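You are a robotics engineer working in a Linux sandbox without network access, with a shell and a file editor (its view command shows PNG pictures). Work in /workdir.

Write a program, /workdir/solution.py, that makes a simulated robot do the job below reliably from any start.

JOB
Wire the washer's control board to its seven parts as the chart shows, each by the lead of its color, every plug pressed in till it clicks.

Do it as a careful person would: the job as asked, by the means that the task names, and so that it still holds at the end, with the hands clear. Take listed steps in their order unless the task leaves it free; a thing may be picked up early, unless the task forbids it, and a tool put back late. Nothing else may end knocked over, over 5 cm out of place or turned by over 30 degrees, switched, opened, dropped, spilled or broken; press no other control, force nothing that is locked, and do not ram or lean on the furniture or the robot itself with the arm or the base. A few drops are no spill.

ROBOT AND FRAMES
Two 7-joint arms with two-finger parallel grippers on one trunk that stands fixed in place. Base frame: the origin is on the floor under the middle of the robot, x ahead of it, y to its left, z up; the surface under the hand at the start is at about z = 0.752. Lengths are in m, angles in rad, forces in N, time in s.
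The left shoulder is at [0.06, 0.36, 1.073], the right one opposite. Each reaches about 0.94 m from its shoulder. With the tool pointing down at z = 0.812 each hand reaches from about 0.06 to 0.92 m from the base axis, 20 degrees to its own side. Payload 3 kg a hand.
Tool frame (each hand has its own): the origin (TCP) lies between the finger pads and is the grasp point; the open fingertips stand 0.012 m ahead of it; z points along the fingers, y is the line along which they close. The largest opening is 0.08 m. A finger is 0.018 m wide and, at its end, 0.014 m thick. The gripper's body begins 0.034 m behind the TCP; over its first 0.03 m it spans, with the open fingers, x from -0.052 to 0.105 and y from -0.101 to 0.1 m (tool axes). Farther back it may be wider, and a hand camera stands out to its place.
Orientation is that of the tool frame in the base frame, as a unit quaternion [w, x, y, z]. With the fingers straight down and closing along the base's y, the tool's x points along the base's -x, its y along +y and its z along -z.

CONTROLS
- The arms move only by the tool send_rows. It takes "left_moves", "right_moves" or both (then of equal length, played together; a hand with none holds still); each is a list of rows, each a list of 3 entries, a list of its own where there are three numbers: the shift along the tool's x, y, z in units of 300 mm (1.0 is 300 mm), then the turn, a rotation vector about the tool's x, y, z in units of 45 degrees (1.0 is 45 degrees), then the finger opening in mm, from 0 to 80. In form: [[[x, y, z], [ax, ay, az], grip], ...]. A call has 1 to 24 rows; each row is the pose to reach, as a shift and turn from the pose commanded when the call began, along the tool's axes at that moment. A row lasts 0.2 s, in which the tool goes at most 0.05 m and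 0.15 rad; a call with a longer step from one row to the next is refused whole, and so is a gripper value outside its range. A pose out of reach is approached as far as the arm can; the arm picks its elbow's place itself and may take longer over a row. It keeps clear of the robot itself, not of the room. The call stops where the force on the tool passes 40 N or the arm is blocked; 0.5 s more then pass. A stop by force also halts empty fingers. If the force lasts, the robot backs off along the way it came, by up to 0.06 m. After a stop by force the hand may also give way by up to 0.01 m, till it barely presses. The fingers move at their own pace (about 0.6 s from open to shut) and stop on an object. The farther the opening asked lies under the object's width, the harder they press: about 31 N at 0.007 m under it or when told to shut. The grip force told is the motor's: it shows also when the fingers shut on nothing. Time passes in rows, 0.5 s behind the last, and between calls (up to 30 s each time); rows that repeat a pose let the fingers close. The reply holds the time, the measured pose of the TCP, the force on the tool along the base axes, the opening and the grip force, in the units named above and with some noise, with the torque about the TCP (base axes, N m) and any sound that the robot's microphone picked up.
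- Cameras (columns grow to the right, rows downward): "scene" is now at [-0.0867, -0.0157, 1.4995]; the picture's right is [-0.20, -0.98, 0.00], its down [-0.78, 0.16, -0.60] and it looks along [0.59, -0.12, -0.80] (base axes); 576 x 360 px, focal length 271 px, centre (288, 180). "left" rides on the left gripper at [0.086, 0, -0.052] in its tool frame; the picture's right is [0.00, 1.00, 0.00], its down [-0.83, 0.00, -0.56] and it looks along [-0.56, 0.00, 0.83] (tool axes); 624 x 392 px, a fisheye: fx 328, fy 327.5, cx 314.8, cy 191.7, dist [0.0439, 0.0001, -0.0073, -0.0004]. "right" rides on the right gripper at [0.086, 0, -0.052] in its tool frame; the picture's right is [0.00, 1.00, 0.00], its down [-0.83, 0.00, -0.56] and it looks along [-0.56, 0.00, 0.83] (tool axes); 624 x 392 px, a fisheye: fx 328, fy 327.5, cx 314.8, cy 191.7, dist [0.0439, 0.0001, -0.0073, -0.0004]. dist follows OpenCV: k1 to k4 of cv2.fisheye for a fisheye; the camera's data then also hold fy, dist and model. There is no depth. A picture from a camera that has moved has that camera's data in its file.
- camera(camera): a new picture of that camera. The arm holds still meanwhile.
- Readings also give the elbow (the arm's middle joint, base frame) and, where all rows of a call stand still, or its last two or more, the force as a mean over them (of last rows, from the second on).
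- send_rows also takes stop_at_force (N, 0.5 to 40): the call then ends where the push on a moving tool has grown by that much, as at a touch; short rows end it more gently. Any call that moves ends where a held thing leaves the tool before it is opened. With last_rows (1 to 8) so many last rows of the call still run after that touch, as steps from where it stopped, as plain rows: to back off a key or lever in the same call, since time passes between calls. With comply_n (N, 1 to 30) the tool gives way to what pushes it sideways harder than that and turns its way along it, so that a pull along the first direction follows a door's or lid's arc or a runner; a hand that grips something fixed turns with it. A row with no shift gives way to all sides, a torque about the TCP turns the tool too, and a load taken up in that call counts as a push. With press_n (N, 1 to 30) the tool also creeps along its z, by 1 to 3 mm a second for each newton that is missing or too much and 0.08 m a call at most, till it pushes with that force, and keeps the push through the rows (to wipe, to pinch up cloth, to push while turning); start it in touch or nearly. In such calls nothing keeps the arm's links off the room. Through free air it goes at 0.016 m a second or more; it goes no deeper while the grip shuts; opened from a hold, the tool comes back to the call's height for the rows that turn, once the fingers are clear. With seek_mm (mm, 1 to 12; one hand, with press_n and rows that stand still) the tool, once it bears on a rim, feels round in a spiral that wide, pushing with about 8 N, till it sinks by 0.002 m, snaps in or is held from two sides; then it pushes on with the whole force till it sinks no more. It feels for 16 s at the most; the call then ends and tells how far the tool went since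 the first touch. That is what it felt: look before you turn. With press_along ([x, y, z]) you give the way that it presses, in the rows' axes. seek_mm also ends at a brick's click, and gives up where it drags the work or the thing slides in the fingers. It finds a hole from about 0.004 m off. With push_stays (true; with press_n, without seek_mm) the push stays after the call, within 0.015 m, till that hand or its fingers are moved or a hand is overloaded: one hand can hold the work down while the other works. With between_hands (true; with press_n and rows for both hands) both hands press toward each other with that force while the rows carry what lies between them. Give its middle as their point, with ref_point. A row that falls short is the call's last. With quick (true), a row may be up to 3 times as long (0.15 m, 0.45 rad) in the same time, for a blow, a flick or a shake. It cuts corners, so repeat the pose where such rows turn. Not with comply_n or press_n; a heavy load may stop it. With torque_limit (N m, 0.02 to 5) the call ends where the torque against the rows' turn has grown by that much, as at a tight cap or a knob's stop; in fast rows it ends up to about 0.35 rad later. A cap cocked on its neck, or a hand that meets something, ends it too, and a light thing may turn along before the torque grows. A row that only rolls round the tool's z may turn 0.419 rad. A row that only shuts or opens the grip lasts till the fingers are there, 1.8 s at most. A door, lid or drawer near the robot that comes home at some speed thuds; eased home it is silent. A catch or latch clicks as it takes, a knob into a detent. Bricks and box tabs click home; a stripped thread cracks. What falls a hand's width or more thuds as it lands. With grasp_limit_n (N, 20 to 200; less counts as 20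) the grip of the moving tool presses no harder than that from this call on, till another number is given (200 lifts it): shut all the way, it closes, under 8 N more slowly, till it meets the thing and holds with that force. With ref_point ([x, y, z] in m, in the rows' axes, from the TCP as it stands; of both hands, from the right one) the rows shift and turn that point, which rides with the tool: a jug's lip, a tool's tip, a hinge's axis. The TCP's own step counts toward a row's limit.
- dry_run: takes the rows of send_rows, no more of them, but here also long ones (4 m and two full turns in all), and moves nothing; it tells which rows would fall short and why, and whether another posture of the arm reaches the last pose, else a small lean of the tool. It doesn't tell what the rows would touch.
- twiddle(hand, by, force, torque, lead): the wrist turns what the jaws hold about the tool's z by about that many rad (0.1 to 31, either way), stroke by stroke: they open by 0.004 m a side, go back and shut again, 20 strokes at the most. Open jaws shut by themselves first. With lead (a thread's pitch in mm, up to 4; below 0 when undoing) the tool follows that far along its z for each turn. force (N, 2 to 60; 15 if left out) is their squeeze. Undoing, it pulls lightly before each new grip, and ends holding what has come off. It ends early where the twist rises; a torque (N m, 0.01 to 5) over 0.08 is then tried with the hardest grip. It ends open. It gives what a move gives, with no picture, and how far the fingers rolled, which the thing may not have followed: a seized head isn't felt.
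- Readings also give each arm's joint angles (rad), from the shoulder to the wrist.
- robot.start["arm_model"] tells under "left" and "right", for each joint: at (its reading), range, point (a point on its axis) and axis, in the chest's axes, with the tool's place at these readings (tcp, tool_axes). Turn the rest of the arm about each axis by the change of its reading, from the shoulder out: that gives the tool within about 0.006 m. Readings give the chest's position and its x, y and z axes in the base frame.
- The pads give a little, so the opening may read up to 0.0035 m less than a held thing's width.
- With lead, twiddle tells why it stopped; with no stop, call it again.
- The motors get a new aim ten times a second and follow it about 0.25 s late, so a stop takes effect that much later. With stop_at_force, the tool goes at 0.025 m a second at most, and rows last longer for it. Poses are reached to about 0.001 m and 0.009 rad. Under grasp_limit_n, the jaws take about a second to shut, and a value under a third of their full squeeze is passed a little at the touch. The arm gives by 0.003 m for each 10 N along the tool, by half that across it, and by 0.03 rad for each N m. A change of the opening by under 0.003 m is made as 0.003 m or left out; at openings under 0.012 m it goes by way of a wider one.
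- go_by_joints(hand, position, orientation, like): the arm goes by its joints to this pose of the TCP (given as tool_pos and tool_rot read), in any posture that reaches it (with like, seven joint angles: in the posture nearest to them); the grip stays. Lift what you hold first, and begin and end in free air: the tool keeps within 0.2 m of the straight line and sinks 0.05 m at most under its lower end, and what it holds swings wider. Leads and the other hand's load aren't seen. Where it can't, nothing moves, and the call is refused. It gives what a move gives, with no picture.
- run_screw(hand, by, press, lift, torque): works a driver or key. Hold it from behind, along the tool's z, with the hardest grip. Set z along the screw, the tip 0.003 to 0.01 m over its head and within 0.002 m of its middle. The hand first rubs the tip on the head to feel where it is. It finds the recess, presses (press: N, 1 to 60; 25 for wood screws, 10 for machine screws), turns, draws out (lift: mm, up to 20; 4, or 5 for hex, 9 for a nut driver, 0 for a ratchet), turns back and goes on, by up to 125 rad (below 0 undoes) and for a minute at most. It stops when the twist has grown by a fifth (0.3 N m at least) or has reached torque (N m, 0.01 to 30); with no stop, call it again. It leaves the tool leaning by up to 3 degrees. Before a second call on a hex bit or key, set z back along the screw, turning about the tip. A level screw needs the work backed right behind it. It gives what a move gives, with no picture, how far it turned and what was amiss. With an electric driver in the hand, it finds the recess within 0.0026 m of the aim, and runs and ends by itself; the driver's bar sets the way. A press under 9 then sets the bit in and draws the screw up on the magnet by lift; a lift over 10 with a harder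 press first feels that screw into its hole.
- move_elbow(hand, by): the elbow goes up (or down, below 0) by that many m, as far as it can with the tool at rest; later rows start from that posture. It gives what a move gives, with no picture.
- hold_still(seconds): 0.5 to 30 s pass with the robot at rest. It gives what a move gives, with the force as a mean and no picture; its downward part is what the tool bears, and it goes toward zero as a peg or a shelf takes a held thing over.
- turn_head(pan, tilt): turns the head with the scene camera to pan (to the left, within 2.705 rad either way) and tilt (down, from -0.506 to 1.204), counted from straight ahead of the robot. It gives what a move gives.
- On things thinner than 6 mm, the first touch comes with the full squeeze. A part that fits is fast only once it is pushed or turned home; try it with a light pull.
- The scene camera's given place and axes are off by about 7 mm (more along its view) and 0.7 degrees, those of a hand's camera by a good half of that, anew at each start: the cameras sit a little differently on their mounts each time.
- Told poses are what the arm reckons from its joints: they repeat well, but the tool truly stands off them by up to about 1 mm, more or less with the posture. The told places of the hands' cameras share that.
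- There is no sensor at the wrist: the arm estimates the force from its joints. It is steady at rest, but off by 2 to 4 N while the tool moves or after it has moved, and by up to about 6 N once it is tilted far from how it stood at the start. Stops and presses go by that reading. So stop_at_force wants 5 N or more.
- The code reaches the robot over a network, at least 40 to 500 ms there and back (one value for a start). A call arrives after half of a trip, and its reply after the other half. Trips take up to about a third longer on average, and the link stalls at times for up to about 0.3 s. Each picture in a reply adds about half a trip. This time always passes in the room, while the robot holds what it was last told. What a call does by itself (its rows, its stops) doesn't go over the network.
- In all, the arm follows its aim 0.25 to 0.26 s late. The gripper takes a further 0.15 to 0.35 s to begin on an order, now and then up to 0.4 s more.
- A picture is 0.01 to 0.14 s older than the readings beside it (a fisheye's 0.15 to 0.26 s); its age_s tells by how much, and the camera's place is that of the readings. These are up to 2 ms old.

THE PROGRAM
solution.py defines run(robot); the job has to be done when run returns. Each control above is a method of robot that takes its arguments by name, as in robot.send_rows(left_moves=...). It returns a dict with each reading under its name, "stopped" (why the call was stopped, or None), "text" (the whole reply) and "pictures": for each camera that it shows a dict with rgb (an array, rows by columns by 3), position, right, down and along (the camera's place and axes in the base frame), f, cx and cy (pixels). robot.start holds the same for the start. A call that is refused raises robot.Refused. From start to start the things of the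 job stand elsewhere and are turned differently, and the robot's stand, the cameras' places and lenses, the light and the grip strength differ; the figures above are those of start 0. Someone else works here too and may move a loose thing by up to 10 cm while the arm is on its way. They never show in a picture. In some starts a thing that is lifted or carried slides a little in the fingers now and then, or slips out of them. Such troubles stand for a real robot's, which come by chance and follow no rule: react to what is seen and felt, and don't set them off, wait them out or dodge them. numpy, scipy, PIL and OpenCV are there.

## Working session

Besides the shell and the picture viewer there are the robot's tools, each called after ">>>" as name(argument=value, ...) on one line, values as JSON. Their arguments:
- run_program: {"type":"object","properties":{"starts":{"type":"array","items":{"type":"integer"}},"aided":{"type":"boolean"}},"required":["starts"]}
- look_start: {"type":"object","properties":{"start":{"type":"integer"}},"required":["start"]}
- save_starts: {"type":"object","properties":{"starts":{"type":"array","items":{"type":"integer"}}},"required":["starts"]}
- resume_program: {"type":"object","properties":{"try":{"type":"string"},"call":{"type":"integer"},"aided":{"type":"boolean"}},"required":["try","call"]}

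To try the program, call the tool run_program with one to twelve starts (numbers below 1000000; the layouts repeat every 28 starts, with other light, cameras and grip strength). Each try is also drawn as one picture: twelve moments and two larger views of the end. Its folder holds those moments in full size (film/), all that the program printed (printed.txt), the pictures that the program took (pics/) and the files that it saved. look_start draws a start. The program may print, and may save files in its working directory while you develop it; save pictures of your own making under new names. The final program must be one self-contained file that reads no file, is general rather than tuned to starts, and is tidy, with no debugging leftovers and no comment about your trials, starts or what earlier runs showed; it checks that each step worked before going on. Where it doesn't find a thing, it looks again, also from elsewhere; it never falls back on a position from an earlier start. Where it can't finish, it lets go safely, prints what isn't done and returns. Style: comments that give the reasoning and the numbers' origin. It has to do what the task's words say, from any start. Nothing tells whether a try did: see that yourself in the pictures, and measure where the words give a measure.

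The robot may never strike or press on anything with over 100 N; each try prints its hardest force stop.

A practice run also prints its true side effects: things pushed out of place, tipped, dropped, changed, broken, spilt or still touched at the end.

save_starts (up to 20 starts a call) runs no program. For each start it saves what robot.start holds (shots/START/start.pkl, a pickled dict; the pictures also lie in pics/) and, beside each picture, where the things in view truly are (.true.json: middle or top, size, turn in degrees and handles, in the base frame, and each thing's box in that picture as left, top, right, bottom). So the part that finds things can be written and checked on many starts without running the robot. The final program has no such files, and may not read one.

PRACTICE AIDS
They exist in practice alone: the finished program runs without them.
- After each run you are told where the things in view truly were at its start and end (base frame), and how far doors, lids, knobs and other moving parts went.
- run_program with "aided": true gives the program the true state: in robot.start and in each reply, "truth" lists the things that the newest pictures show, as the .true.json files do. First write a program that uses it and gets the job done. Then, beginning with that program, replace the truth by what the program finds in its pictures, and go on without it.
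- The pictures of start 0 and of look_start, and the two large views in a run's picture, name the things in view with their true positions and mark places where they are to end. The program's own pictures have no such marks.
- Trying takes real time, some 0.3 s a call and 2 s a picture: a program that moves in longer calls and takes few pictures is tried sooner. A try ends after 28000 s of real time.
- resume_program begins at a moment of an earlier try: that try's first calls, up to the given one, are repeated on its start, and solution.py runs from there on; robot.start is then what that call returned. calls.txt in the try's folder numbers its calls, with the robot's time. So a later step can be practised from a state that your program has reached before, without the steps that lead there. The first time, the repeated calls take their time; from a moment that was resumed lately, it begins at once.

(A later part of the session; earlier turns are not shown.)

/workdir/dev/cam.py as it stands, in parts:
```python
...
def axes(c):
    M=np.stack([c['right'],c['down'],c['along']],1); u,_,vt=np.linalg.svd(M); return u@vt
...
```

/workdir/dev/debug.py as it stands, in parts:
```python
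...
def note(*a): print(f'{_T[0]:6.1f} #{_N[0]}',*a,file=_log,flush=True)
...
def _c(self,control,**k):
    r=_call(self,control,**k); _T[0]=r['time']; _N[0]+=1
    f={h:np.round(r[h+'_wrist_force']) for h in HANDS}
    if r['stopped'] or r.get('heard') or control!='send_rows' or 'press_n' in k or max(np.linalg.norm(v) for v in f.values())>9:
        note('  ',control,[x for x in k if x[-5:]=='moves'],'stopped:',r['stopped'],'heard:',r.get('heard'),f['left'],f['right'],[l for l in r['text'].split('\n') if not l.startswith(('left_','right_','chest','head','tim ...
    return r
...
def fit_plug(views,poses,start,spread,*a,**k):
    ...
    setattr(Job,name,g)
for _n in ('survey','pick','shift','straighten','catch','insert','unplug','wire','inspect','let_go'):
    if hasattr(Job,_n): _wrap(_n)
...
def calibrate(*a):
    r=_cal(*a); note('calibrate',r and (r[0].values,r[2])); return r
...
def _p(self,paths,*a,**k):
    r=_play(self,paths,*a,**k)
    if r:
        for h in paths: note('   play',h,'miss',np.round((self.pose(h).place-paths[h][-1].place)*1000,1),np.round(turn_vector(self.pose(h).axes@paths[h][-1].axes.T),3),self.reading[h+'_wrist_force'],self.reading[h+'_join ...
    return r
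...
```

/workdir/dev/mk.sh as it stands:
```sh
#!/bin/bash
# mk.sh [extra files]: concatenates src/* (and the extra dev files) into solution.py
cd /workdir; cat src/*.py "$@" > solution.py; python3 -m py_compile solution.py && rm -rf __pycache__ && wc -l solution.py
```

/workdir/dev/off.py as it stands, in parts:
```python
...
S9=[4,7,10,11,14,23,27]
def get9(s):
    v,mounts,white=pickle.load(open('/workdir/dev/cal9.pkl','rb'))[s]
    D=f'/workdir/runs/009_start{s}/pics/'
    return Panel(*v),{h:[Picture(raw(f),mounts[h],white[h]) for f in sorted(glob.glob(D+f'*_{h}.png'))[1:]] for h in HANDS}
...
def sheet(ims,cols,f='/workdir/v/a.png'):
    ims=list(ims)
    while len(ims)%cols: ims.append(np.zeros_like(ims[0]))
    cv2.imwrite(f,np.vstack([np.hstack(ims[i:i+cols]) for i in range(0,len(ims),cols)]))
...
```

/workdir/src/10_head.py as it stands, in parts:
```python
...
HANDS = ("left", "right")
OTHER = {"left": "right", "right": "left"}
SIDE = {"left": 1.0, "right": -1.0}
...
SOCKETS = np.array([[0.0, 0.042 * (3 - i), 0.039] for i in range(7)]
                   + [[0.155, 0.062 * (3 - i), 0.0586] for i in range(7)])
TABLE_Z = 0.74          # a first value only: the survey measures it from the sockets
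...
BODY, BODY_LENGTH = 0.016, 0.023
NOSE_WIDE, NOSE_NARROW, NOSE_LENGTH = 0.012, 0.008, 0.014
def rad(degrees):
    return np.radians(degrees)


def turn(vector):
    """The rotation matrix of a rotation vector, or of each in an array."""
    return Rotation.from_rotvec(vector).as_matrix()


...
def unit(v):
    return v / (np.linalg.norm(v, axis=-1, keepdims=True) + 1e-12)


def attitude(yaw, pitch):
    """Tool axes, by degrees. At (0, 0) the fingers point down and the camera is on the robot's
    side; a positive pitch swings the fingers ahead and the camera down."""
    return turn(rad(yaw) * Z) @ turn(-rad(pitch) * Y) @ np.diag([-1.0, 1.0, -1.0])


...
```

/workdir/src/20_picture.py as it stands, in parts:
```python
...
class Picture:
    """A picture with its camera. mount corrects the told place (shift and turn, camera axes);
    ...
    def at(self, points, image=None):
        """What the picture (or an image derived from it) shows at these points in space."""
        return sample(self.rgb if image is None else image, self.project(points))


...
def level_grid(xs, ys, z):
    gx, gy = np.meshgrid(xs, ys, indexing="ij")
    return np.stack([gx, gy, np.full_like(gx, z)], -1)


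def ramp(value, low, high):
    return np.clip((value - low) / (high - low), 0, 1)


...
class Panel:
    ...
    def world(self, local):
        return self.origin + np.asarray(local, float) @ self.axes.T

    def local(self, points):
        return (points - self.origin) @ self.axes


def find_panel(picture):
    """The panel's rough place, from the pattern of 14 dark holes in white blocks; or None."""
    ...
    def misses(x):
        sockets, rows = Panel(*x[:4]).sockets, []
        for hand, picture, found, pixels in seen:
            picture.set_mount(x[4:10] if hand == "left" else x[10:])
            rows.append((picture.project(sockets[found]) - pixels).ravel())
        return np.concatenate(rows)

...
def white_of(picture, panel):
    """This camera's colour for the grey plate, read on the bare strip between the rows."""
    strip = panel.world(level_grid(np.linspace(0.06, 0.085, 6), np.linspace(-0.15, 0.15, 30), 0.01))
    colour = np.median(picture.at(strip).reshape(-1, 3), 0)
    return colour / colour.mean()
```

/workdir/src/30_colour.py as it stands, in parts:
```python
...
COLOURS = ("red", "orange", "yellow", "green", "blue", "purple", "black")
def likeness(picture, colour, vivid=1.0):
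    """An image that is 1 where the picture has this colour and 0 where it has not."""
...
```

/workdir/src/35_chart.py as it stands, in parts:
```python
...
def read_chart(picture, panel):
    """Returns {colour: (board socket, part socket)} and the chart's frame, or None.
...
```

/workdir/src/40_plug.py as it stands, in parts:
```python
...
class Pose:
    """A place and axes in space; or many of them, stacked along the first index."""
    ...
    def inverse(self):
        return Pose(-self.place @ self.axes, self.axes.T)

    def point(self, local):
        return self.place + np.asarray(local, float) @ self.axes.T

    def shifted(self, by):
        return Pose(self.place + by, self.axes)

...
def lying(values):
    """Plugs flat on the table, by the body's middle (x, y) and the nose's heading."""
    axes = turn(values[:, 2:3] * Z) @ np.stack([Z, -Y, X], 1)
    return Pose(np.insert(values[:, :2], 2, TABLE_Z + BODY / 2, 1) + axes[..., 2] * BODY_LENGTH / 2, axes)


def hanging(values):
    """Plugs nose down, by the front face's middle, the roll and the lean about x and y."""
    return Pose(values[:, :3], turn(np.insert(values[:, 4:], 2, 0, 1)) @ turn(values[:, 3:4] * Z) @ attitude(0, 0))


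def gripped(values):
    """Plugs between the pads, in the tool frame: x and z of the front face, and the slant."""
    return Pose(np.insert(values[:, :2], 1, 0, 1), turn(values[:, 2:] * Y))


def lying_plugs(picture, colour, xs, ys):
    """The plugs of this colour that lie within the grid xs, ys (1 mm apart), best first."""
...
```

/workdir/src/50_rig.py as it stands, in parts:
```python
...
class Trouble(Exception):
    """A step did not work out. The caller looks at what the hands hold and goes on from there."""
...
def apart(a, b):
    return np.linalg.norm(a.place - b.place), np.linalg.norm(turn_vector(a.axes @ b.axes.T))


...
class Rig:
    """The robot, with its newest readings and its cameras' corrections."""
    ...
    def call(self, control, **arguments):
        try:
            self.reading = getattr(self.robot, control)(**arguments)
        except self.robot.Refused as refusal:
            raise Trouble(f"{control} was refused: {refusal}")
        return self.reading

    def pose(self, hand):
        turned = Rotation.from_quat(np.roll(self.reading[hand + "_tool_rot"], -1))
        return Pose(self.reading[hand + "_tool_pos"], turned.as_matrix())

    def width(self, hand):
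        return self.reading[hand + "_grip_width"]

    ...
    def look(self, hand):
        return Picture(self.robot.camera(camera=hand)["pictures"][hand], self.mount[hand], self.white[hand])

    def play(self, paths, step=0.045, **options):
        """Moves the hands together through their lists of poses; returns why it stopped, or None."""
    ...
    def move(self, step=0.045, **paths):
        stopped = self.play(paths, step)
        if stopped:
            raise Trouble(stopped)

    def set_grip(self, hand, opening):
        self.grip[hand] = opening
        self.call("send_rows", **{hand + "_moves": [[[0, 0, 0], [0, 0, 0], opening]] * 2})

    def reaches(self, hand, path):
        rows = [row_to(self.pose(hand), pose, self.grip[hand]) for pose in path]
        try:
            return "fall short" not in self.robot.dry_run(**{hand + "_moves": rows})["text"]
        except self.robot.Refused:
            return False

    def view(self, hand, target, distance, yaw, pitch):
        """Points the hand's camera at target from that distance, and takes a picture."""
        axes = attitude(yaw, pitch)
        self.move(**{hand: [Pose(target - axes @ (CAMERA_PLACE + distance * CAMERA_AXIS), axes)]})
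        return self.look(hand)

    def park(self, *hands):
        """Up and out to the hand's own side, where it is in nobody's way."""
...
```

View /workdir/v/a.png

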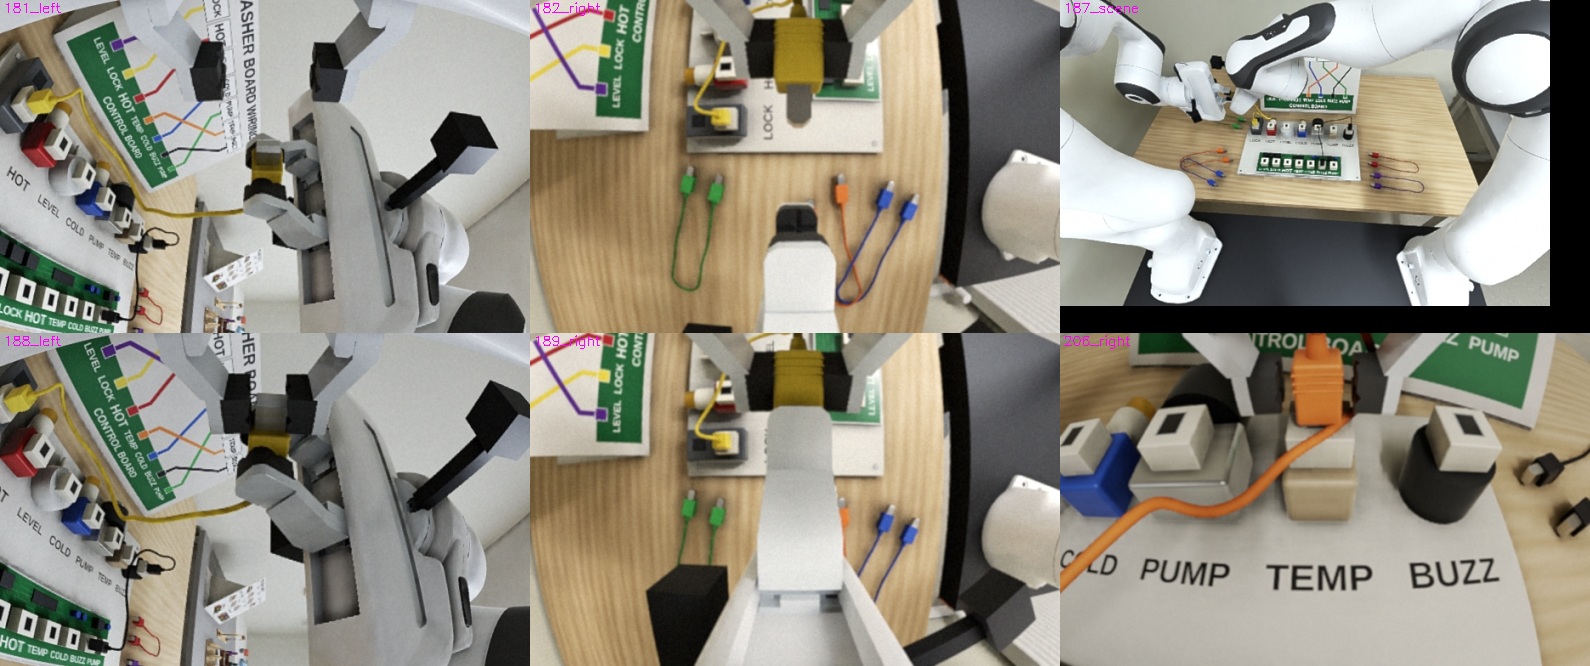

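View /workdir/runs/013_start0/film.png

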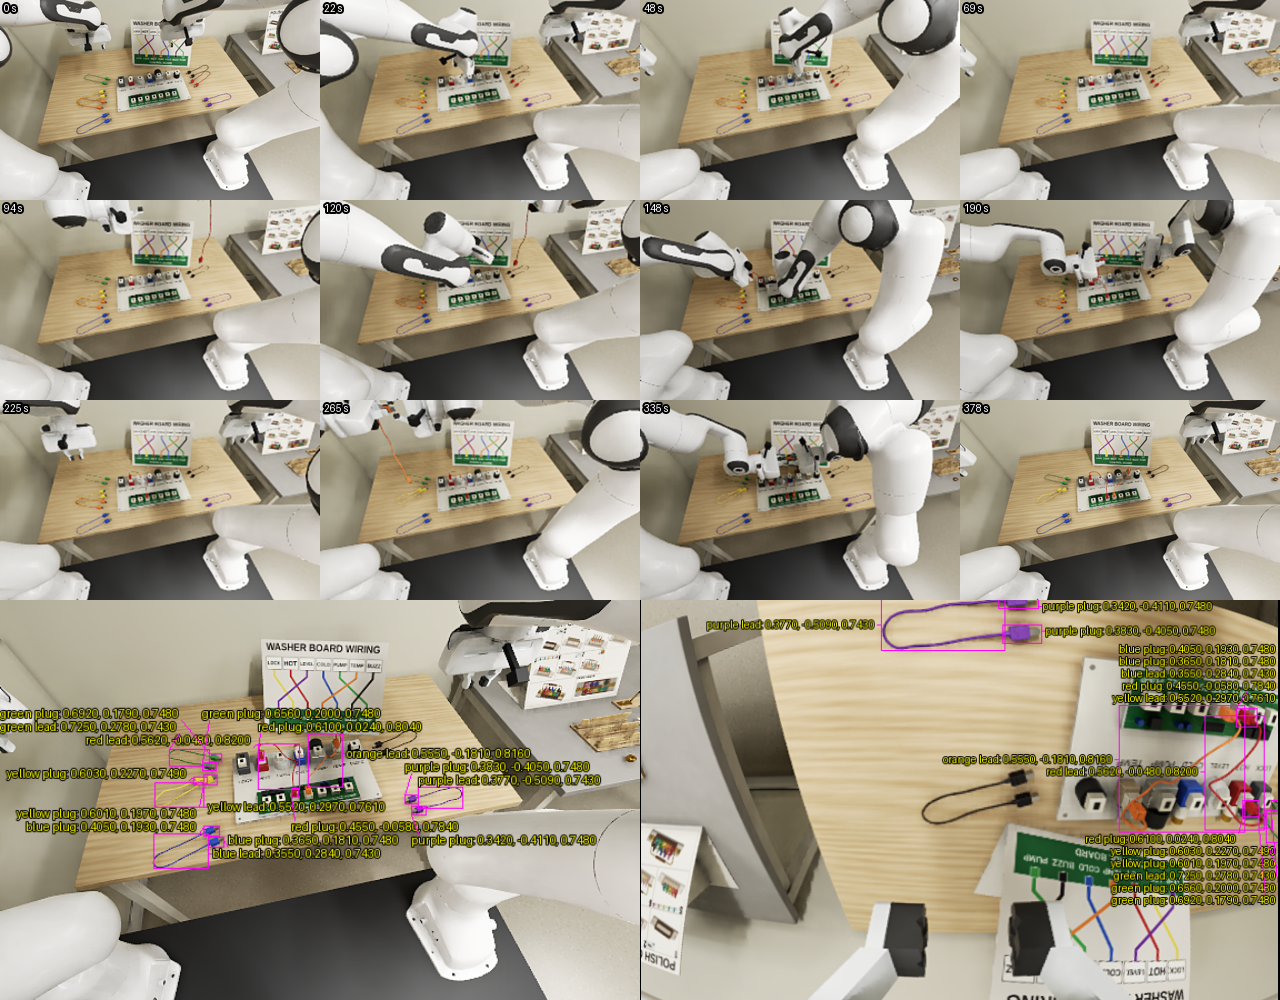

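```bash
cd /workdir && cat >> src/40_plug.py <<'E'


def unbroken(picture, colour, ends):
    """How well the cable shows all the way between a lead's two lying plugs, from 0 to 1.
    It is low where another lead lies across it."""
    middle = np.mean([end[:2] for end in ends], 0)
    span = np.arange(-0.22, 0.22, 0.001)
    light = np.log(picture.at(level_grid(middle[0] + span, middle[1] + span, TABLE_Z + 0.003)) + 8)
    # A thin cable's colour is blurred with the wood's, so it is taken as a share of the way from
    # the wood around it to the plug's colour. Brightness counts little, for the shadows' sake.
    light -= cv2.medianBlur(np.uint8(light * 40), 21) / np.float32(40)
    light -= light.mean(-1, keepdims=True) * (0.0 if colour == "black" else 0.85)
    cells = [tuple(np.round((end[:2] - middle + 0.22) * 1000).astype(int)) for end in ends]
    return light, cells
E
cat > dev/t14.py <<'E'
exec(open('dev/off.py').read())
def unbroken(picture, colour, ends):
    middle = np.mean([end[:2] for end in ends], 0)
    span = np.arange(-0.22, 0.22, 0.001)
    rgb = picture.at(level_grid(middle[0] + span, middle[1] + span, TABLE_Z + 0.003))
    wood = cv2.medianBlur(np.uint8(np.minimum(rgb,255)), 41) + 4.0
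    change = np.log((rgb + 4) / wood)
    change -= change.mean(-1, keepdims=True) * (0.5 if colour == "black" else 0.85)
    cells = [tuple(np.round((end[:2] - middle + 0.22) * 1000).astype(int)) for end in ends]
    own = np.mean([change[i-2:i+3,j-2:j+3] for i,j in cells],(0,1,2))
    share = change @ own / (own @ own) * ramp(unit(change) @ unit(own), 0.7, 0.9)
    for level in np.arange(0.9,0.0,-0.05):
        lab=cv2.connectedComponents(np.uint8(share>level))[1]
        if lab[cells[0]] and lab[cells[0]]==lab[cells[1]]: return level,share
    return 0.0,share
ims=[]
for s in S9:
    panel,pics=get9(s); line=''
    for h in HANDS:
        p=pics[h][6]
        for c in (['green','yellow','orange','blue'] if h=='left' else ['black','red','purple']):
            ys=np.arange(.14,.62,.001)*SIDE[h]+panel.origin[1]
            e=[v for sc,v in lying_plugs(p,c,np.arange(.15,1,.001),ys) if sc>.5 and (abs(panel.local(np.r_[v[:2],0])[1])>.225 or panel.local(np.r_[v[:2],0])[0]<-.045)][:2]
            l,sh=unbroken(p,c,e); line+=f' {c[:3]} {l:.2f}'
            sh=sh[110:330,200:420] if h=='left' else sh[110:330,20:240]
            ims.append(np.uint8(np.clip(sh[::-1,::-1],0,1)*255)[20:200:1])
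    print(s,line)
sheet(ims,7)
E
python3 dev/t14.py
```

```text
4  gre 0.00 yel 0.70 ora 0.00 blu 0.00 bla 0.40 red 0.30 pur 0.15
7  gre 0.15 yel 0.65 ora 0.00 blu 0.00 bla 0.60 red 0.70 pur 0.60
10  gre 0.20 yel 0.55 ora 0.85 blu 0.00 bla 0.75 red 0.00 pur 0.25
11  gre 0.15 yel 0.60 ora 0.00 blu 0.40 bla 0.00 red 0.30 pur 0.45
14  gre 0.00 yel 0.45 ora 0.85 blu 0.65 bla 0.05 red 0.45 pur 0.00
23  gre 0.10 yel 0.25 ora 0.45 blu 0.75 bla 0.55 red 0.80 pur 0.40
27  gre 0.00 yel 0.65 ora 0.00 blu 0.00 bla 0.60 red 0.55 pur 0.60
```

View /workdir/v/a.png

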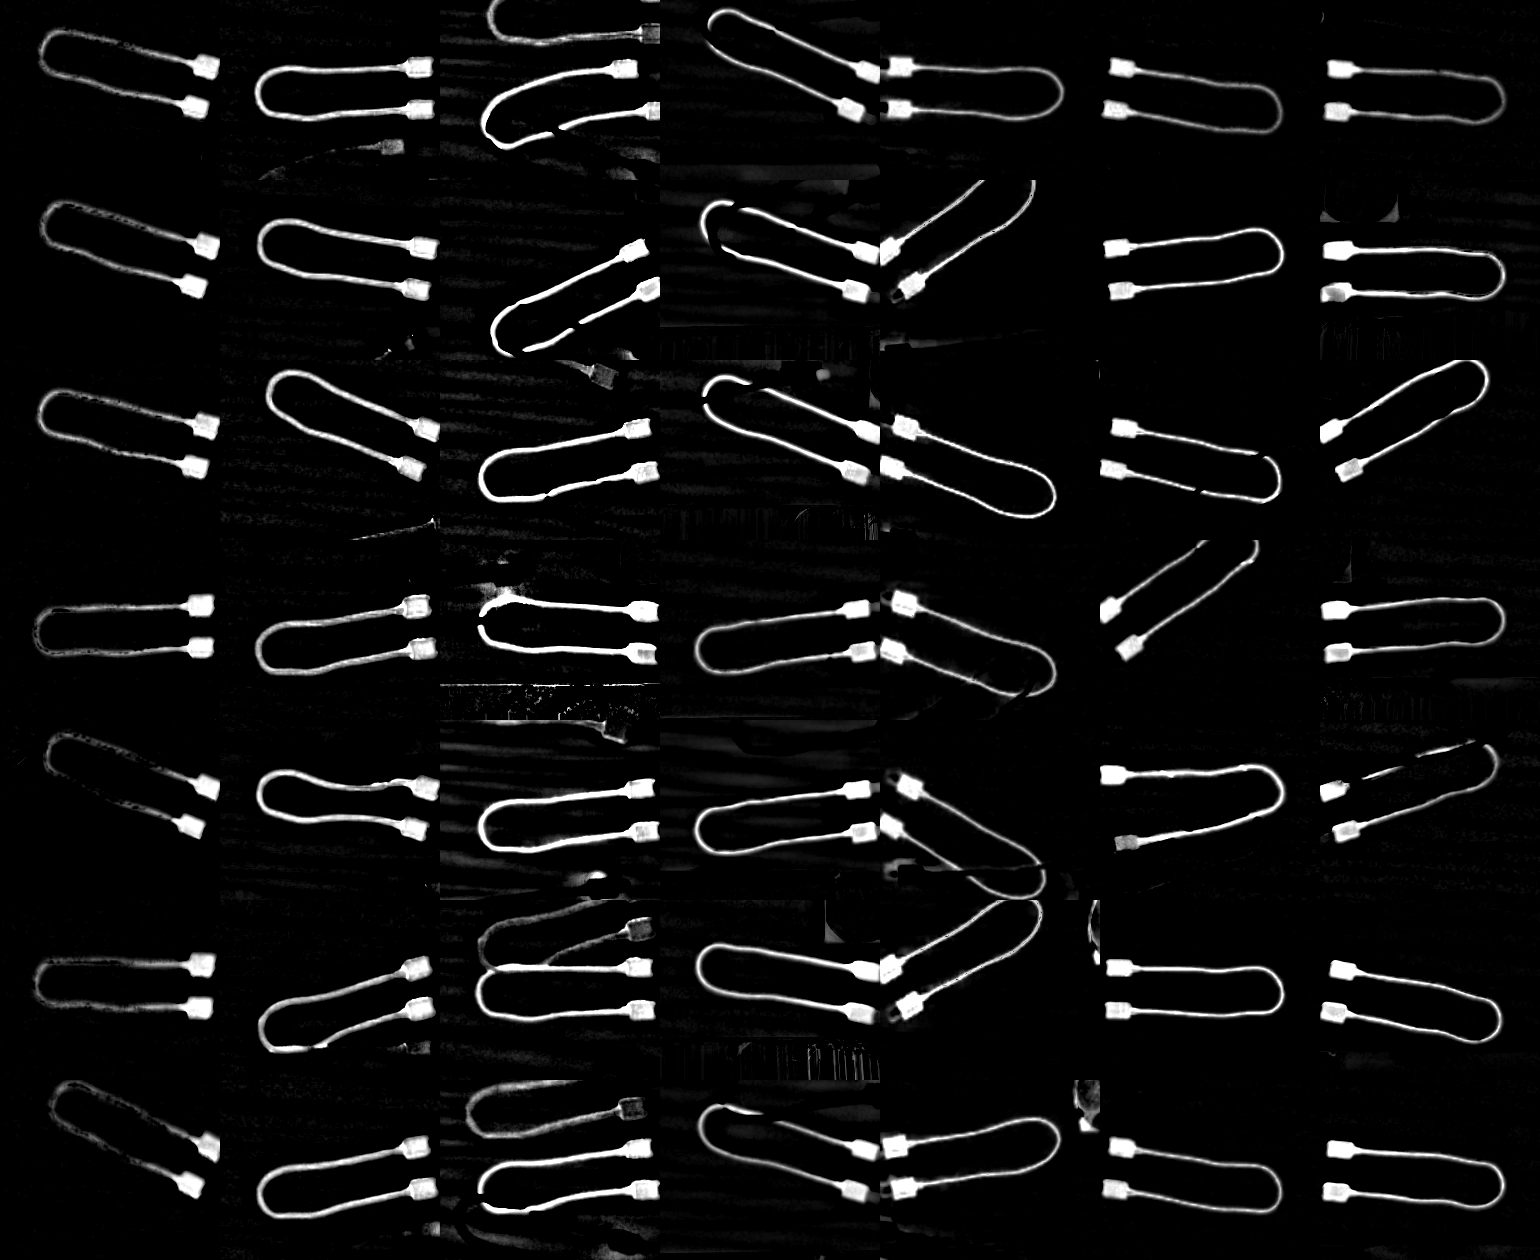

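```bash
cd /workdir && python3 - <<'E'
s=open('src/40_plug.py').read()
s=s[:s.index("def unbroken(")]+'''def unbroken(picture, colour, ends):
    """How well the cable shows all the way between a lead's two lying plugs, from 0 to 1.
    It is low where another lead lies across it."""
    corner = np.mean([end[:2] for end in ends], 0) - 0.22
    span = np.arange(440) * 0.001
    rgb = picture.at(level_grid(corner[0] + span, corner[1] + span, TABLE_Z + 0.003))
    # A thin cable's colour is blurred with the wood's, so it is taken as a share of the way from
    # the wood around it to the plug's colour. Brightness counts little, for the shadows' sake.
    change = np.log((rgb + 4) / (cv2.medianBlur(np.uint8(np.minimum(rgb, 255)), 41) + 4.0))
    change -= change.mean(-1, keepdims=True) * (0.5 if colour == "black" else 0.9)
    first, second = (tuple(np.clip((end[:2] - corner) * 1000, 2, 437).astype(int)) for end in ends)
    own = np.mean([change[i - 2:i + 3, j - 2:j + 3] for i, j in (first, second)], (0, 1, 2))
    share = change @ own / (own @ own) * ramp(unit(change) @ unit(own), 0.6, 0.85)
    for level in np.arange(0.5, 0.0, -0.05):
        labels = cv2.connectedComponents(np.uint8(share > level))[1]
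        if labels[first] and labels[first] == labels[second]:
            return 2 * level
    return 0.0
'''
open('src/40_plug.py','w').write(s)
E
cat > src/60_job.py <<'E'


# ---------------------------------------------------------------------------- the job

def in_hand(slant, under=0.0):
    """The parameters of gripped() for a plug at that slant, its axis that far under the TCP. With
    the front face 16 mm beyond the TCP, the fingertips stay 4 mm off the socket and the vise."""
    x, _, z = turn(rad(slant) * Y) @ [-under, 0, 0.016]
    return np.array([x, z, rad(slant)])


def hand_for(plug, held):
    """The tool's pose in which a plug that is held like this has that pose."""
    return plug @ gripped(held[None]).first().inverse()


def spun(pose, vector):
    """The pose, turned in its place about its own axes."""
    return Pose(pose.place, pose.axes @ turn(vector))


# Points on the outside of a hand, tool frame: its body, the box on its back, the camera, the wrist.
HAND_POINTS = np.array([[x, y, z] for x in (-0.03, 0.03) for y in (-0.1, -0.05, 0, 0.05, 0.1) for z in (-0.034, -0.1)]
                       + [[-0.055, 0, -0.06], [0.105, 0, -0.034], [0.105, 0, -0.075], [0, -0.03, 0.012], [0, 0.03, 0.012]]
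                       + [[x, y, z] for x in (-0.055, 0.055) for y in (-0.055, 0.055) for z in (-0.15, -0.25)])


class Job:
    def __init__(self, robot):
        self.rig = Rig(robot)
        self.panel = self.chart = self.wiring = None
        self.held = {hand: None for hand in HANDS}      # how each hand holds its plug, as for gripped()
        self.straight = {hand: False for hand in HANDS}
        self.seated = set()
        self.misses = {}

    # ------------------------------------------------------------------------ the survey

    def survey(self):
        rig = self.rig
        rig.park(*HANDS)
        rough = find_panel(Picture(rig.robot.start["pictures"]["scene"]))
        rough = find_panel(rig.view("left", rough.world([0.06, 0.05, 0.045]), 0.36, rough.yaw, -20))
        views = {}
        for hand in HANDS:
            side = SIDE[hand]
            views[hand] = [rig.view(hand, rough.world([u, side * v, 0.045]), distance, rough.yaw + side * yaw, pitch)
                           for u, v, distance, yaw, pitch in
                           ((0.06, 0.14, 0.34, 0, -20), (0.06, 0.0, 0.26, 80, -45), (0.06, -0.08, 0.3, 0, -20),
                            (0.06, 0.05, 0.26, -70, -15), (0.02, 0.0, 0.18, 0, 0), (0.14, 0.1, 0.2, 0, 0))]
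            rig.park(hand)
        self.panel, rig.mount, _ = calibrate(views, rough)
        rig.white = {hand: white_of(views[hand][2], self.panel) for hand in HANDS}
        for hand in HANDS:
            found = read_chart(rig.view(hand, self.panel.world([0.3, 0, 0.15]), 0.36, self.panel.yaw - SIDE[hand] * 10, 25), self.panel)
            rig.park(hand)
            if found:
                self.wiring, self.chart = found
                return

    # ------------------------------------------------------------------------ off the table

    def on_bare_table(self, point):
        u, v, _ = self.panel.local(point)
        x, y, _ = self.chart.local(point)
        return u > -0.15 and not (-0.04 < u < 0.23 and abs(v) < 0.22) and not (-0.04 < x < 0.4 and abs(y) < 0.2)

    def has_room(self, pose):
        """Whether a hand in this pose keeps off the table, the wired panel and the chart."""
        points = pose.point(HAND_POINTS)
        u, v, height = self.panel.local(points).T
        x, y, _ = self.chart.local(points).T
        at_panel = (u > -0.025) & (u < 0.22) & (abs(v) < np.where(u < 0.1, 0.16, 0.215)) & (height < 0.1)
        at_chart = (x > 0.58 * height - 0.055) & (x < 0.25) & (abs(y) < 0.215) & (height < 0.29)
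        return not (at_panel | at_chart | (height < -0.004)).any()

    def lying_at(self, hand, u, v, colours):
        """The lying plugs that the hand's camera finds round (u, v), as (cost, colour, parameters).
        Cheap are those with room for the fingers, whose lead has no other across it."""
        target = self.panel.world([u, v, 0])
        picture = self.rig.view(hand, target, 0.42, self.panel.yaw, -25)
        span = np.arange(-0.34, 0.34, 0.001)
        found = {colour: [values for score, values in lying_plugs(picture, colour, target[0] + span, target[1] + span)
                          if score > 0.45 and self.on_bare_table(np.r_[values[:2], TABLE_Z])][:2] for colour in colours}
        outline = np.array([[0, y, z] for y in (-0.008, 0.008) for z in np.linspace(-BODY_LENGTH, NOSE_LENGTH, 6)])
        choices = []
        for colour, ends in found.items():
            free = unbroken(picture, colour, ends) if len(ends) == 2 else 0.0
            for values in ends:
                mine = lying(values[None]).first().inverse()
                others = [(mine @ lying(o[None]).first()).point(outline) for e in found.values() for o in e if o is not values]
                _, y, z = np.concatenate(others + [np.ones((1, 3))]).T
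                crowding = ramp(np.minimum(0.031 - abs(y), 0.022 - abs(z + 0.016)).max(), 0, 0.008)
                choices.append((2 * crowding - free + self.misses.get(colour, 0) * np.random.rand(), colour, values))
        return sorted(choices, key=lambda choice: choice[0])

    def can_take(self, hand, grasp):
        return self.has_room(grasp) and self.rig.reaches(hand, [grasp.shifted(Z * 0.2), grasp])

    def take(self, hand, colour, values, hold):
        """Grips a lying plug; hold is the tool's pose in the plug's frame."""
        rig = self.rig
        grasp = lying(values[None]).first() @ hold
        rig.grip[hand] = 44
        rig.move(**{hand: [grasp.shifted(Z * 0.2), grasp.shifted(Z * 0.055)]})
        picture = rig.look(hand)
        plug, score, _ = fit_plug([(picture, likeness(picture, colour))], lying, values, np.array([0.003, 0.003, 0.1]))
        if score < 0.45:
            raise Trouble("the plug is no longer where it was")
        grasp = plug @ hold
        rig.grip[hand] = 26
        rig.move(**{hand: [grasp.shifted(Z * 0.04), grasp.shifted(Z * 0.022)]})
        rig.play({hand: [grasp]}, 0.005, stop_at_force=8)
        if apart(rig.pose(hand), grasp)[0] > 0.005:
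            raise Trouble("something lies in the fingers' way")
        rig.set_grip(hand, 0)
        if not 0.0135 < rig.width(hand) < 0.0175:
            rig.set_grip(hand, 28)
            raise Trouble("the fingers did not close on the plug alone")
        return grasp

    def pick(self, hand, choices):
        """Lifts the best of these plugs that the hand can take at a slant; returns its colour."""
        rig, held = self.rig, in_hand(45, 0.0075)
        hold = gripped(held[None]).first().inverse()
        for _, colour, values in choices:
            if self.can_take(hand, lying(values[None]).first() @ hold):
                self.misses[colour] = self.misses.get(colour, 0) + 1
                grasp = self.take(hand, colour, values, hold)
                self.held[hand], self.straight[hand] = held, False
                top = grasp.place + Z * 0.36
                rig.move(0.03, **{hand: [Pose(top, grasp.axes), Pose(top, attitude(SIDE[hand] * 60, -40))]})
                return colour
        return None

    def shift(self, hand, choices):
        """Takes one of these plugs in any way it can, and lays it where a slanted grip reaches it."""
        rig, side = self.rig, SIDE[hand]
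        holds = [spun(hand_for(Pose(np.zeros(3), np.eye(3)), in_hand(slant, 0.0055 + abs(lean) / 3000)), np.zeros(3))
                 for slant in (90,) for lean in (0,)]
        holds = [Pose(np.zeros(3), turn(rad(lean) * Z)) @ spun(hand_for(Pose(np.zeros(3), np.eye(3)), in_hand(slant, 0.006 + abs(lean) / 4000)), flip * Z)
                 for lean in (0, 14, -14) for slant in (90, 65, 115) for flip in (0, np.pi)]
        for hold in holds:
            for _, colour, values in choices:
                if not self.can_take(hand, lying(values[None]).first() @ hold):
                    continue
                self.misses[colour] = self.misses.get(colour, 0) + 1
                grasp = self.take(hand, colour, values, hold)
                swing = (-side * np.pi / 2 - values[2] + np.pi) % (2 * np.pi) - np.pi
                x, y, _ = self.panel.world([0.06, side * 0.33, 0])
                for share in (1, 0.6, 0.3, 0):
                    goal = lying(np.array([[x, y, values[2] + share * swing]])).first() @ hold
                    path = [grasp.shifted(Z * 0.05), goal.shifted(Z * 0.05), goal.shifted(Z * 0.015)]
                    if self.has_room(goal) and rig.reaches(hand, path):
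                        rig.move(0.02, **{hand: path})
                        rig.play({hand: [goal]}, 0.005, stop_at_force=8)
                        break
                rig.set_grip(hand, 28)
                return True
        return False

    # ------------------------------------------------------------------------ between the hands

    def measure_held(self, hand, colour, cameras):
        tool = self.rig.pose(hand)
        pictures = [self.rig.look(camera) for camera in cameras]
        _, score, held = fit_plug([(p, likeness(p, colour)) for p in pictures], lambda values: tool @ gripped(values),
                                  self.held[hand], np.array([0.004, 0.004, 0.2]), trust=0.01)
        return held

    def high_place(self, hand):
        """Where this hand's plug is worked on while the other end hangs free over the panel."""
        x, y, _ = self.panel.origin
        return np.array([np.clip(x + 0.03, 0.48, 0.58), np.clip(y + SIDE[hand] * 0.24, -0.27, 0.27), 1.28])

    def straighten(self, hand, colour, tip):
        rig, vise, side = self.rig, OTHER[hand], SIDE[hand]
        plug = Pose(tip + side * NOSE_LENGTH * Y, attitude(side * 90, -90))
        level = Pose(tip, attitude(-side * 90, -90))
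        upright = spun(level, -side * rad(90) * Z)
        back = -side * Y
        rig.grip[vise] = 34
        rig.move(0.035, **{hand: [hand_for(plug, self.held[hand])], vise: [upright.shifted(0.2 * back)]})
        try:
            rig.move(**{vise: [upright.shifted(0.045 * back)]})
            self.held[hand] = self.measure_held(hand, colour, HANDS)
            rig.move(0.015, **{hand: [hand_for(plug, self.held[hand])], vise: [upright.shifted(0.02 * back)]})
            rig.move(0.015, **{vise: [upright]})
            rig.set_grip(vise, 0)
            if not 0.006 < rig.width(vise) < 0.0148:
                raise Trouble("the nose was missed")
            rig.set_grip(hand, 32)
            jaws = upright if rig.width(vise) > 0.009 else level
            rig.play({hand: [hand_for(plug, in_hand(0))], vise: [jaws]})
            rig.set_grip(hand, 0)
            self.held[hand] = in_hand(0)
            if not 0.0135 < rig.width(hand) < 0.0175:
                raise Trouble("the body was missed")
            self.straight[hand] = True
        finally:
            rig.set_grip(vise, 34)
            rig.move(**{vise: [rig.pose(vise).shifted(0.02 * back), upright.shifted(0.045 * back)]})
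        self.measure_held(hand, colour, HANDS)
        rig.move(**{vise: [upright.shifted(0.16 * back)]})

    def catch(self, hand, colour):
        rig, side = self.rig, SIDE[hand]
        guess = rig.pose(OTHER[hand]).place + [0, -side * 0.03, -0.31]
        rig.grip[hand] = 70
        rig.move(**{hand: [Pose(guess + [-0.03, side * 0.2, 0.1], attitude(-side * 50, 40))]})
        pictures = [rig.view(hand, guess, 0.2, -side * yaw, 45) for yaw in (50, 90)]
        views = [(p, likeness(p, colour)) for p in pictures]
        span = np.arange(-0.07, 0.071, 0.003)
        places = guess + np.stack(np.meshgrid(span, span, span), -1).reshape(-1, 3)
        blobs = np.min([p.at(places, cv2.blur(like, (21, 27)) - 0.7 * cv2.blur(like, (61, 61))) for p, like in views], 0)
        start = np.r_[places[blobs.argmax()] - Z * BODY_LENGTH / 2, 0, 0, 0]
        spread = np.array([0.003, 0.003, 0.003, 0.3, 0.1, 0.1])
        _, score, values = max((fit_plug(views, hanging, start + [0, 0, 0, roll, 0, 0], spread) for roll in (0, rad(45))),
                               key=lambda fit: fit[1])
        if score < 0.4:
            raise Trouble("no plug hangs there")
        held = in_hand(52)

        def grasp_of(values):
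            """The body is square, so of four ways to take it the handiest is chosen."""
            roll = (values[3] + side * rad(70) + rad(45)) % rad(90) - rad(45) - side * rad(70)
            grasp = hand_for(hanging(np.r_[values[:3], roll, values[4:]][None]).first(), held)
            return grasp.shifted(-0.05 * unit(grasp.axes[:, 2] * [1, 1, 0])), grasp

        rig.move(**{hand: [grasp_of(values)[0]]})
        picture = rig.look(hand)
        views.append((picture, likeness(picture, colour)))
        _, score, values = fit_plug(views, hanging, values, spread / 2)
        before, grasp = grasp_of(values)
        rig.grip[hand] = 44
        rig.move(0.02, **{hand: [before, grasp]})
        rig.look(hand)
        rig.set_grip(hand, 0)
        if not 0.0135 < rig.width(hand) < 0.0175:
            rig.set_grip(hand, 44)
            rig.move(**{hand: [before]})
            raise Trouble("the hanging plug was missed")
        self.held[hand], self.straight[hand] = held, False

    # ------------------------------------------------------------------------ plugging in

    def socket_of(self, hand, colour):
        """The part goes to the arm on its side, since the other may not reach it."""
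        board, part = self.wiring[colour]
        return part if SIDE[hand] * (self.panel.sockets[part, 1] + 1e-6) > 0 else board

    def insert(self, hand, colour):
        rig, other, side = self.rig, OTHER[hand], SIDE[hand]
        socket = self.socket_of(hand, colour)
        mouth = self.panel.sockets[socket]
        home = hand_for(Pose(mouth, attitude(self.panel.yaw, 0)), self.held[hand])
        over = home.shifted(Z * (NOSE_LENGTH + 0.025))
        if apart(rig.pose(hand), over)[1] < 0.5:
            rig.move(0.02, **{hand: [over]})
        elif rig.holds(other):
            wait = Pose(self.panel.world([0.075, SOCKETS[socket, 1] - side * 0.18, 0.18]), attitude(side * 90, 25))
            x, y, _ = rig.pose(hand).place
            first = Pose([x, y + side * 0.08, 1.1], attitude(side * 90, -45))
            beside = Pose([x, y - side * 0.1, 1.02], wait.axes)
            high = Pose([*home.place[:2], 0.98], home.axes)
            rig.move(0.035, **{hand: [first, Pose(first.place - Z * 0.06, home.axes), high, over],
                               other: [beside, beside, wait.shifted(Z * 0.08), wait]})
        else:
            rig.park(other)
            rig.move(0.035, **{hand: [Pose([*(home.place[:2] + rig.pose(hand).place[:2]) / 2, 0.96], home.axes), over.shifted(Z * 0.05), over]})
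        self.measure_held(hand, colour, [hand])
        rig.move(0.02, **{hand: [home.shifted(Z * (NOSE_LENGTH + 0.005))]})
        rig.play({hand: [home]}, 0.003, stop_at_force=6)
        reply = rig.call("send_rows", **{hand + "_moves": [[[0, 0, 0], [0, 0, 0], 0]] * 8}, press_n=27, seek_mm=4)
        if "snap" not in str(reply.get("heard")):
            rig.look(hand)
            rig.play({hand: [rig.pose(hand).shifted(Z * 0.03)]}, 0.01)
            raise Trouble("no click")
        self.seated.add(socket)
        rig.set_grip(hand, 26)
        rig.look(hand)
        rig.move(0.02, **{hand: [home.shifted(Z * 0.14)]})

    def unplug(self, hand, colour):
        rig, socket = self.rig, self.socket_of(hand, colour)
        grasp = hand_for(Pose(self.panel.sockets[socket], attitude(self.panel.yaw, 0)), in_hand(0))
        rig.park(*HANDS)
        rig.grip[hand] = 28
        rig.move(**{hand: [grasp.shifted(Z * 0.2), grasp.shifted(Z * 0.05)]})
        rig.play({hand: [grasp]}, 0.005, stop_at_force=10)
        rig.set_grip(hand, 0)
        if apart(rig.pose(hand), grasp)[0] > 0.004 or not 0.0135 < rig.width(hand) < 0.0175:
            rig.set_grip(hand, 28)
            raise Trouble("the seated plug was missed")
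        self.held[hand], self.straight[hand] = in_hand(0), False
        self.seated.discard(socket)
        rig.move(0.004, **{hand: [grasp.shifted(Z * 0.025)]})
        rig.move(0.02, **{hand: [grasp.shifted(Z * 0.38)]})

    def advance(self, colour):
        """Does the next step on this lead; returns False when there is none."""
        rig = self.rig
        holders = [hand for hand in HANDS if rig.holds(hand)]
        seated = [hand for hand in HANDS if self.socket_of(hand, colour) in self.seated]
        ready = [hand for hand in holders if self.straight[hand]]
        if not holders:
            if len(seated) != 1:
                return False
            self.unplug(seated[0], colour)
        elif ready and (seated or len(holders) == 2):
            self.insert(ready[0], colour)
        elif len(holders) == 2:
            raise Trouble("both slanted")
        elif seated:
            hand, side, socket = holders[0], SIDE[holders[0]], self.socket_of(seated[0], colour)
            tip = self.panel.world([0.075, SOCKETS[socket, 1] - side * 0.03, SOCKETS[socket, 2] + 0.22])
            if abs(rig.pose(hand).axes[1, 0] * side - 1) < 0.5:
                rig.move(**{OTHER[hand]: [Pose(tip + [-0.02, -side * 0.25, 0.04], attitude(0, 0))]})
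                rig.move(0.035, **{hand: [Pose(tip + [0, side * 0.06, -0.02], attitude(0, 0))]})
            self.straighten(hand, colour, tip)
        elif ready:
            self.catch(OTHER[holders[0]], colour)
        else:
            self.straighten(holders[0], colour, self.high_place(holders[0]))
        return True

    def wire(self, colour):
        for _ in range(14):
            try:
                if not self.advance(colour):
                    break
            except Trouble:
                pass
        else:
            raise Trouble("gave up")
        self.rig.park(*HANDS)

    def open_leads(self):
        return [colour for colour in COLOURS if not self.seated >= set(self.wiring[colour])]

    def wire_all(self):
        for hand in HANDS * 2:
            for _ in range(12):
                if not self.open_leads():
                    return
                try:
                    choices = self.lying_at(hand, 0.08, SIDE[hand] * 0.33, self.open_leads())
                    colour = self.pick(hand, choices)
                    if not colour and not self.shift(hand, choices):
                        break
                except Trouble:
                    colour = None
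                    if self.rig.holds(hand):
                        raise
                if colour:
                    self.wire(colour)
                else:
                    self.rig.park(hand)
            self.rig.park(hand)
E
python3 - <<'E'
s=open('/workdir/src/60_job.py').read()
s=s.replace('''        holds = [spun(hand_for(Pose(np.zeros(3), np.eye(3)), in_hand(slant, 0.0055 + abs(lean) / 3000)), np.zeros(3))
                 for slant in (90,) for lean in (0,)]
''','')
open('/workdir/src/60_job.py','w').write(s)
E
cat > dev/e7.py <<'E'
def run(robot):
    job=Job(robot); job.survey()
    try:
        job.wire_all()
        job.rig.view('left',job.panel.world([.07,0.03,.05]),.3,0,-20); job.rig.park('left')
    except Trouble as t:
        print('Trouble',t)
    for c in ('scene','left','right'): robot.camera(camera=c)
    print('open',job.open_leads())
E
python3 - <<'E'
s=open('/workdir/dev/debug.py').read()
s=s.replace("""    if r['stopped'] or r.get('heard') or control!='send_rows' or 'press_n' in k or max(np.linalg.norm(v) for v in f.values())>9:
        note('  ',control,[x for x in k if x[-5:]=='moves'],'stopped:',r['stopped'],'heard:',r.get('heard'),f['left'],f['right'],""","""    low=min(r[h+'_elbow'][2] for h in HANDS)
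    if low<0.9: note('   ELBOW',r['left_elbow'],r['right_elbow'])
    if r['stopped'] or r.get('heard') or control!='send_rows' or 'press_n' in k or max(np.linalg.norm(v) for v in f.values())>12:
        note('  ',control,[x[0] for x in k if x[-5:]=='moves'],'stopped:',str(r['stopped']).split('; the commanded')[0].replace('the force on the tool changed by as much as was asked','TOUCH').replace('it sank and bears again, or is held from two sides','SANK'),'heard:',r.get('heard'),f['left'],f['right'],""")
s=s.replace("self.reading[h+'_wrist_force'],self.reading[h+'_joint angles'],r[:60])","*([] if 'as was asked' in r else [self.reading[h+'_wrist_force'],self.reading[h+'_joint angles'],r[:60]]))")
s=s.replace("('survey','pick',","('survey','take','pick',")
s+='''_la=Job.lying_at
def _la2(self,*a):
    r=_la(self,*a); note('lying',a[:3],[(round(float(c),2),n,np.round(v,3).tolist()) for c,n,v in r]); return r
Job.lying_at=_la2
'''
open('/workdir/dev/debug.py','w').write(s)
E
dev/mk.sh dev/debug.py dev/e7.py
```

```text
961 solution.py
```

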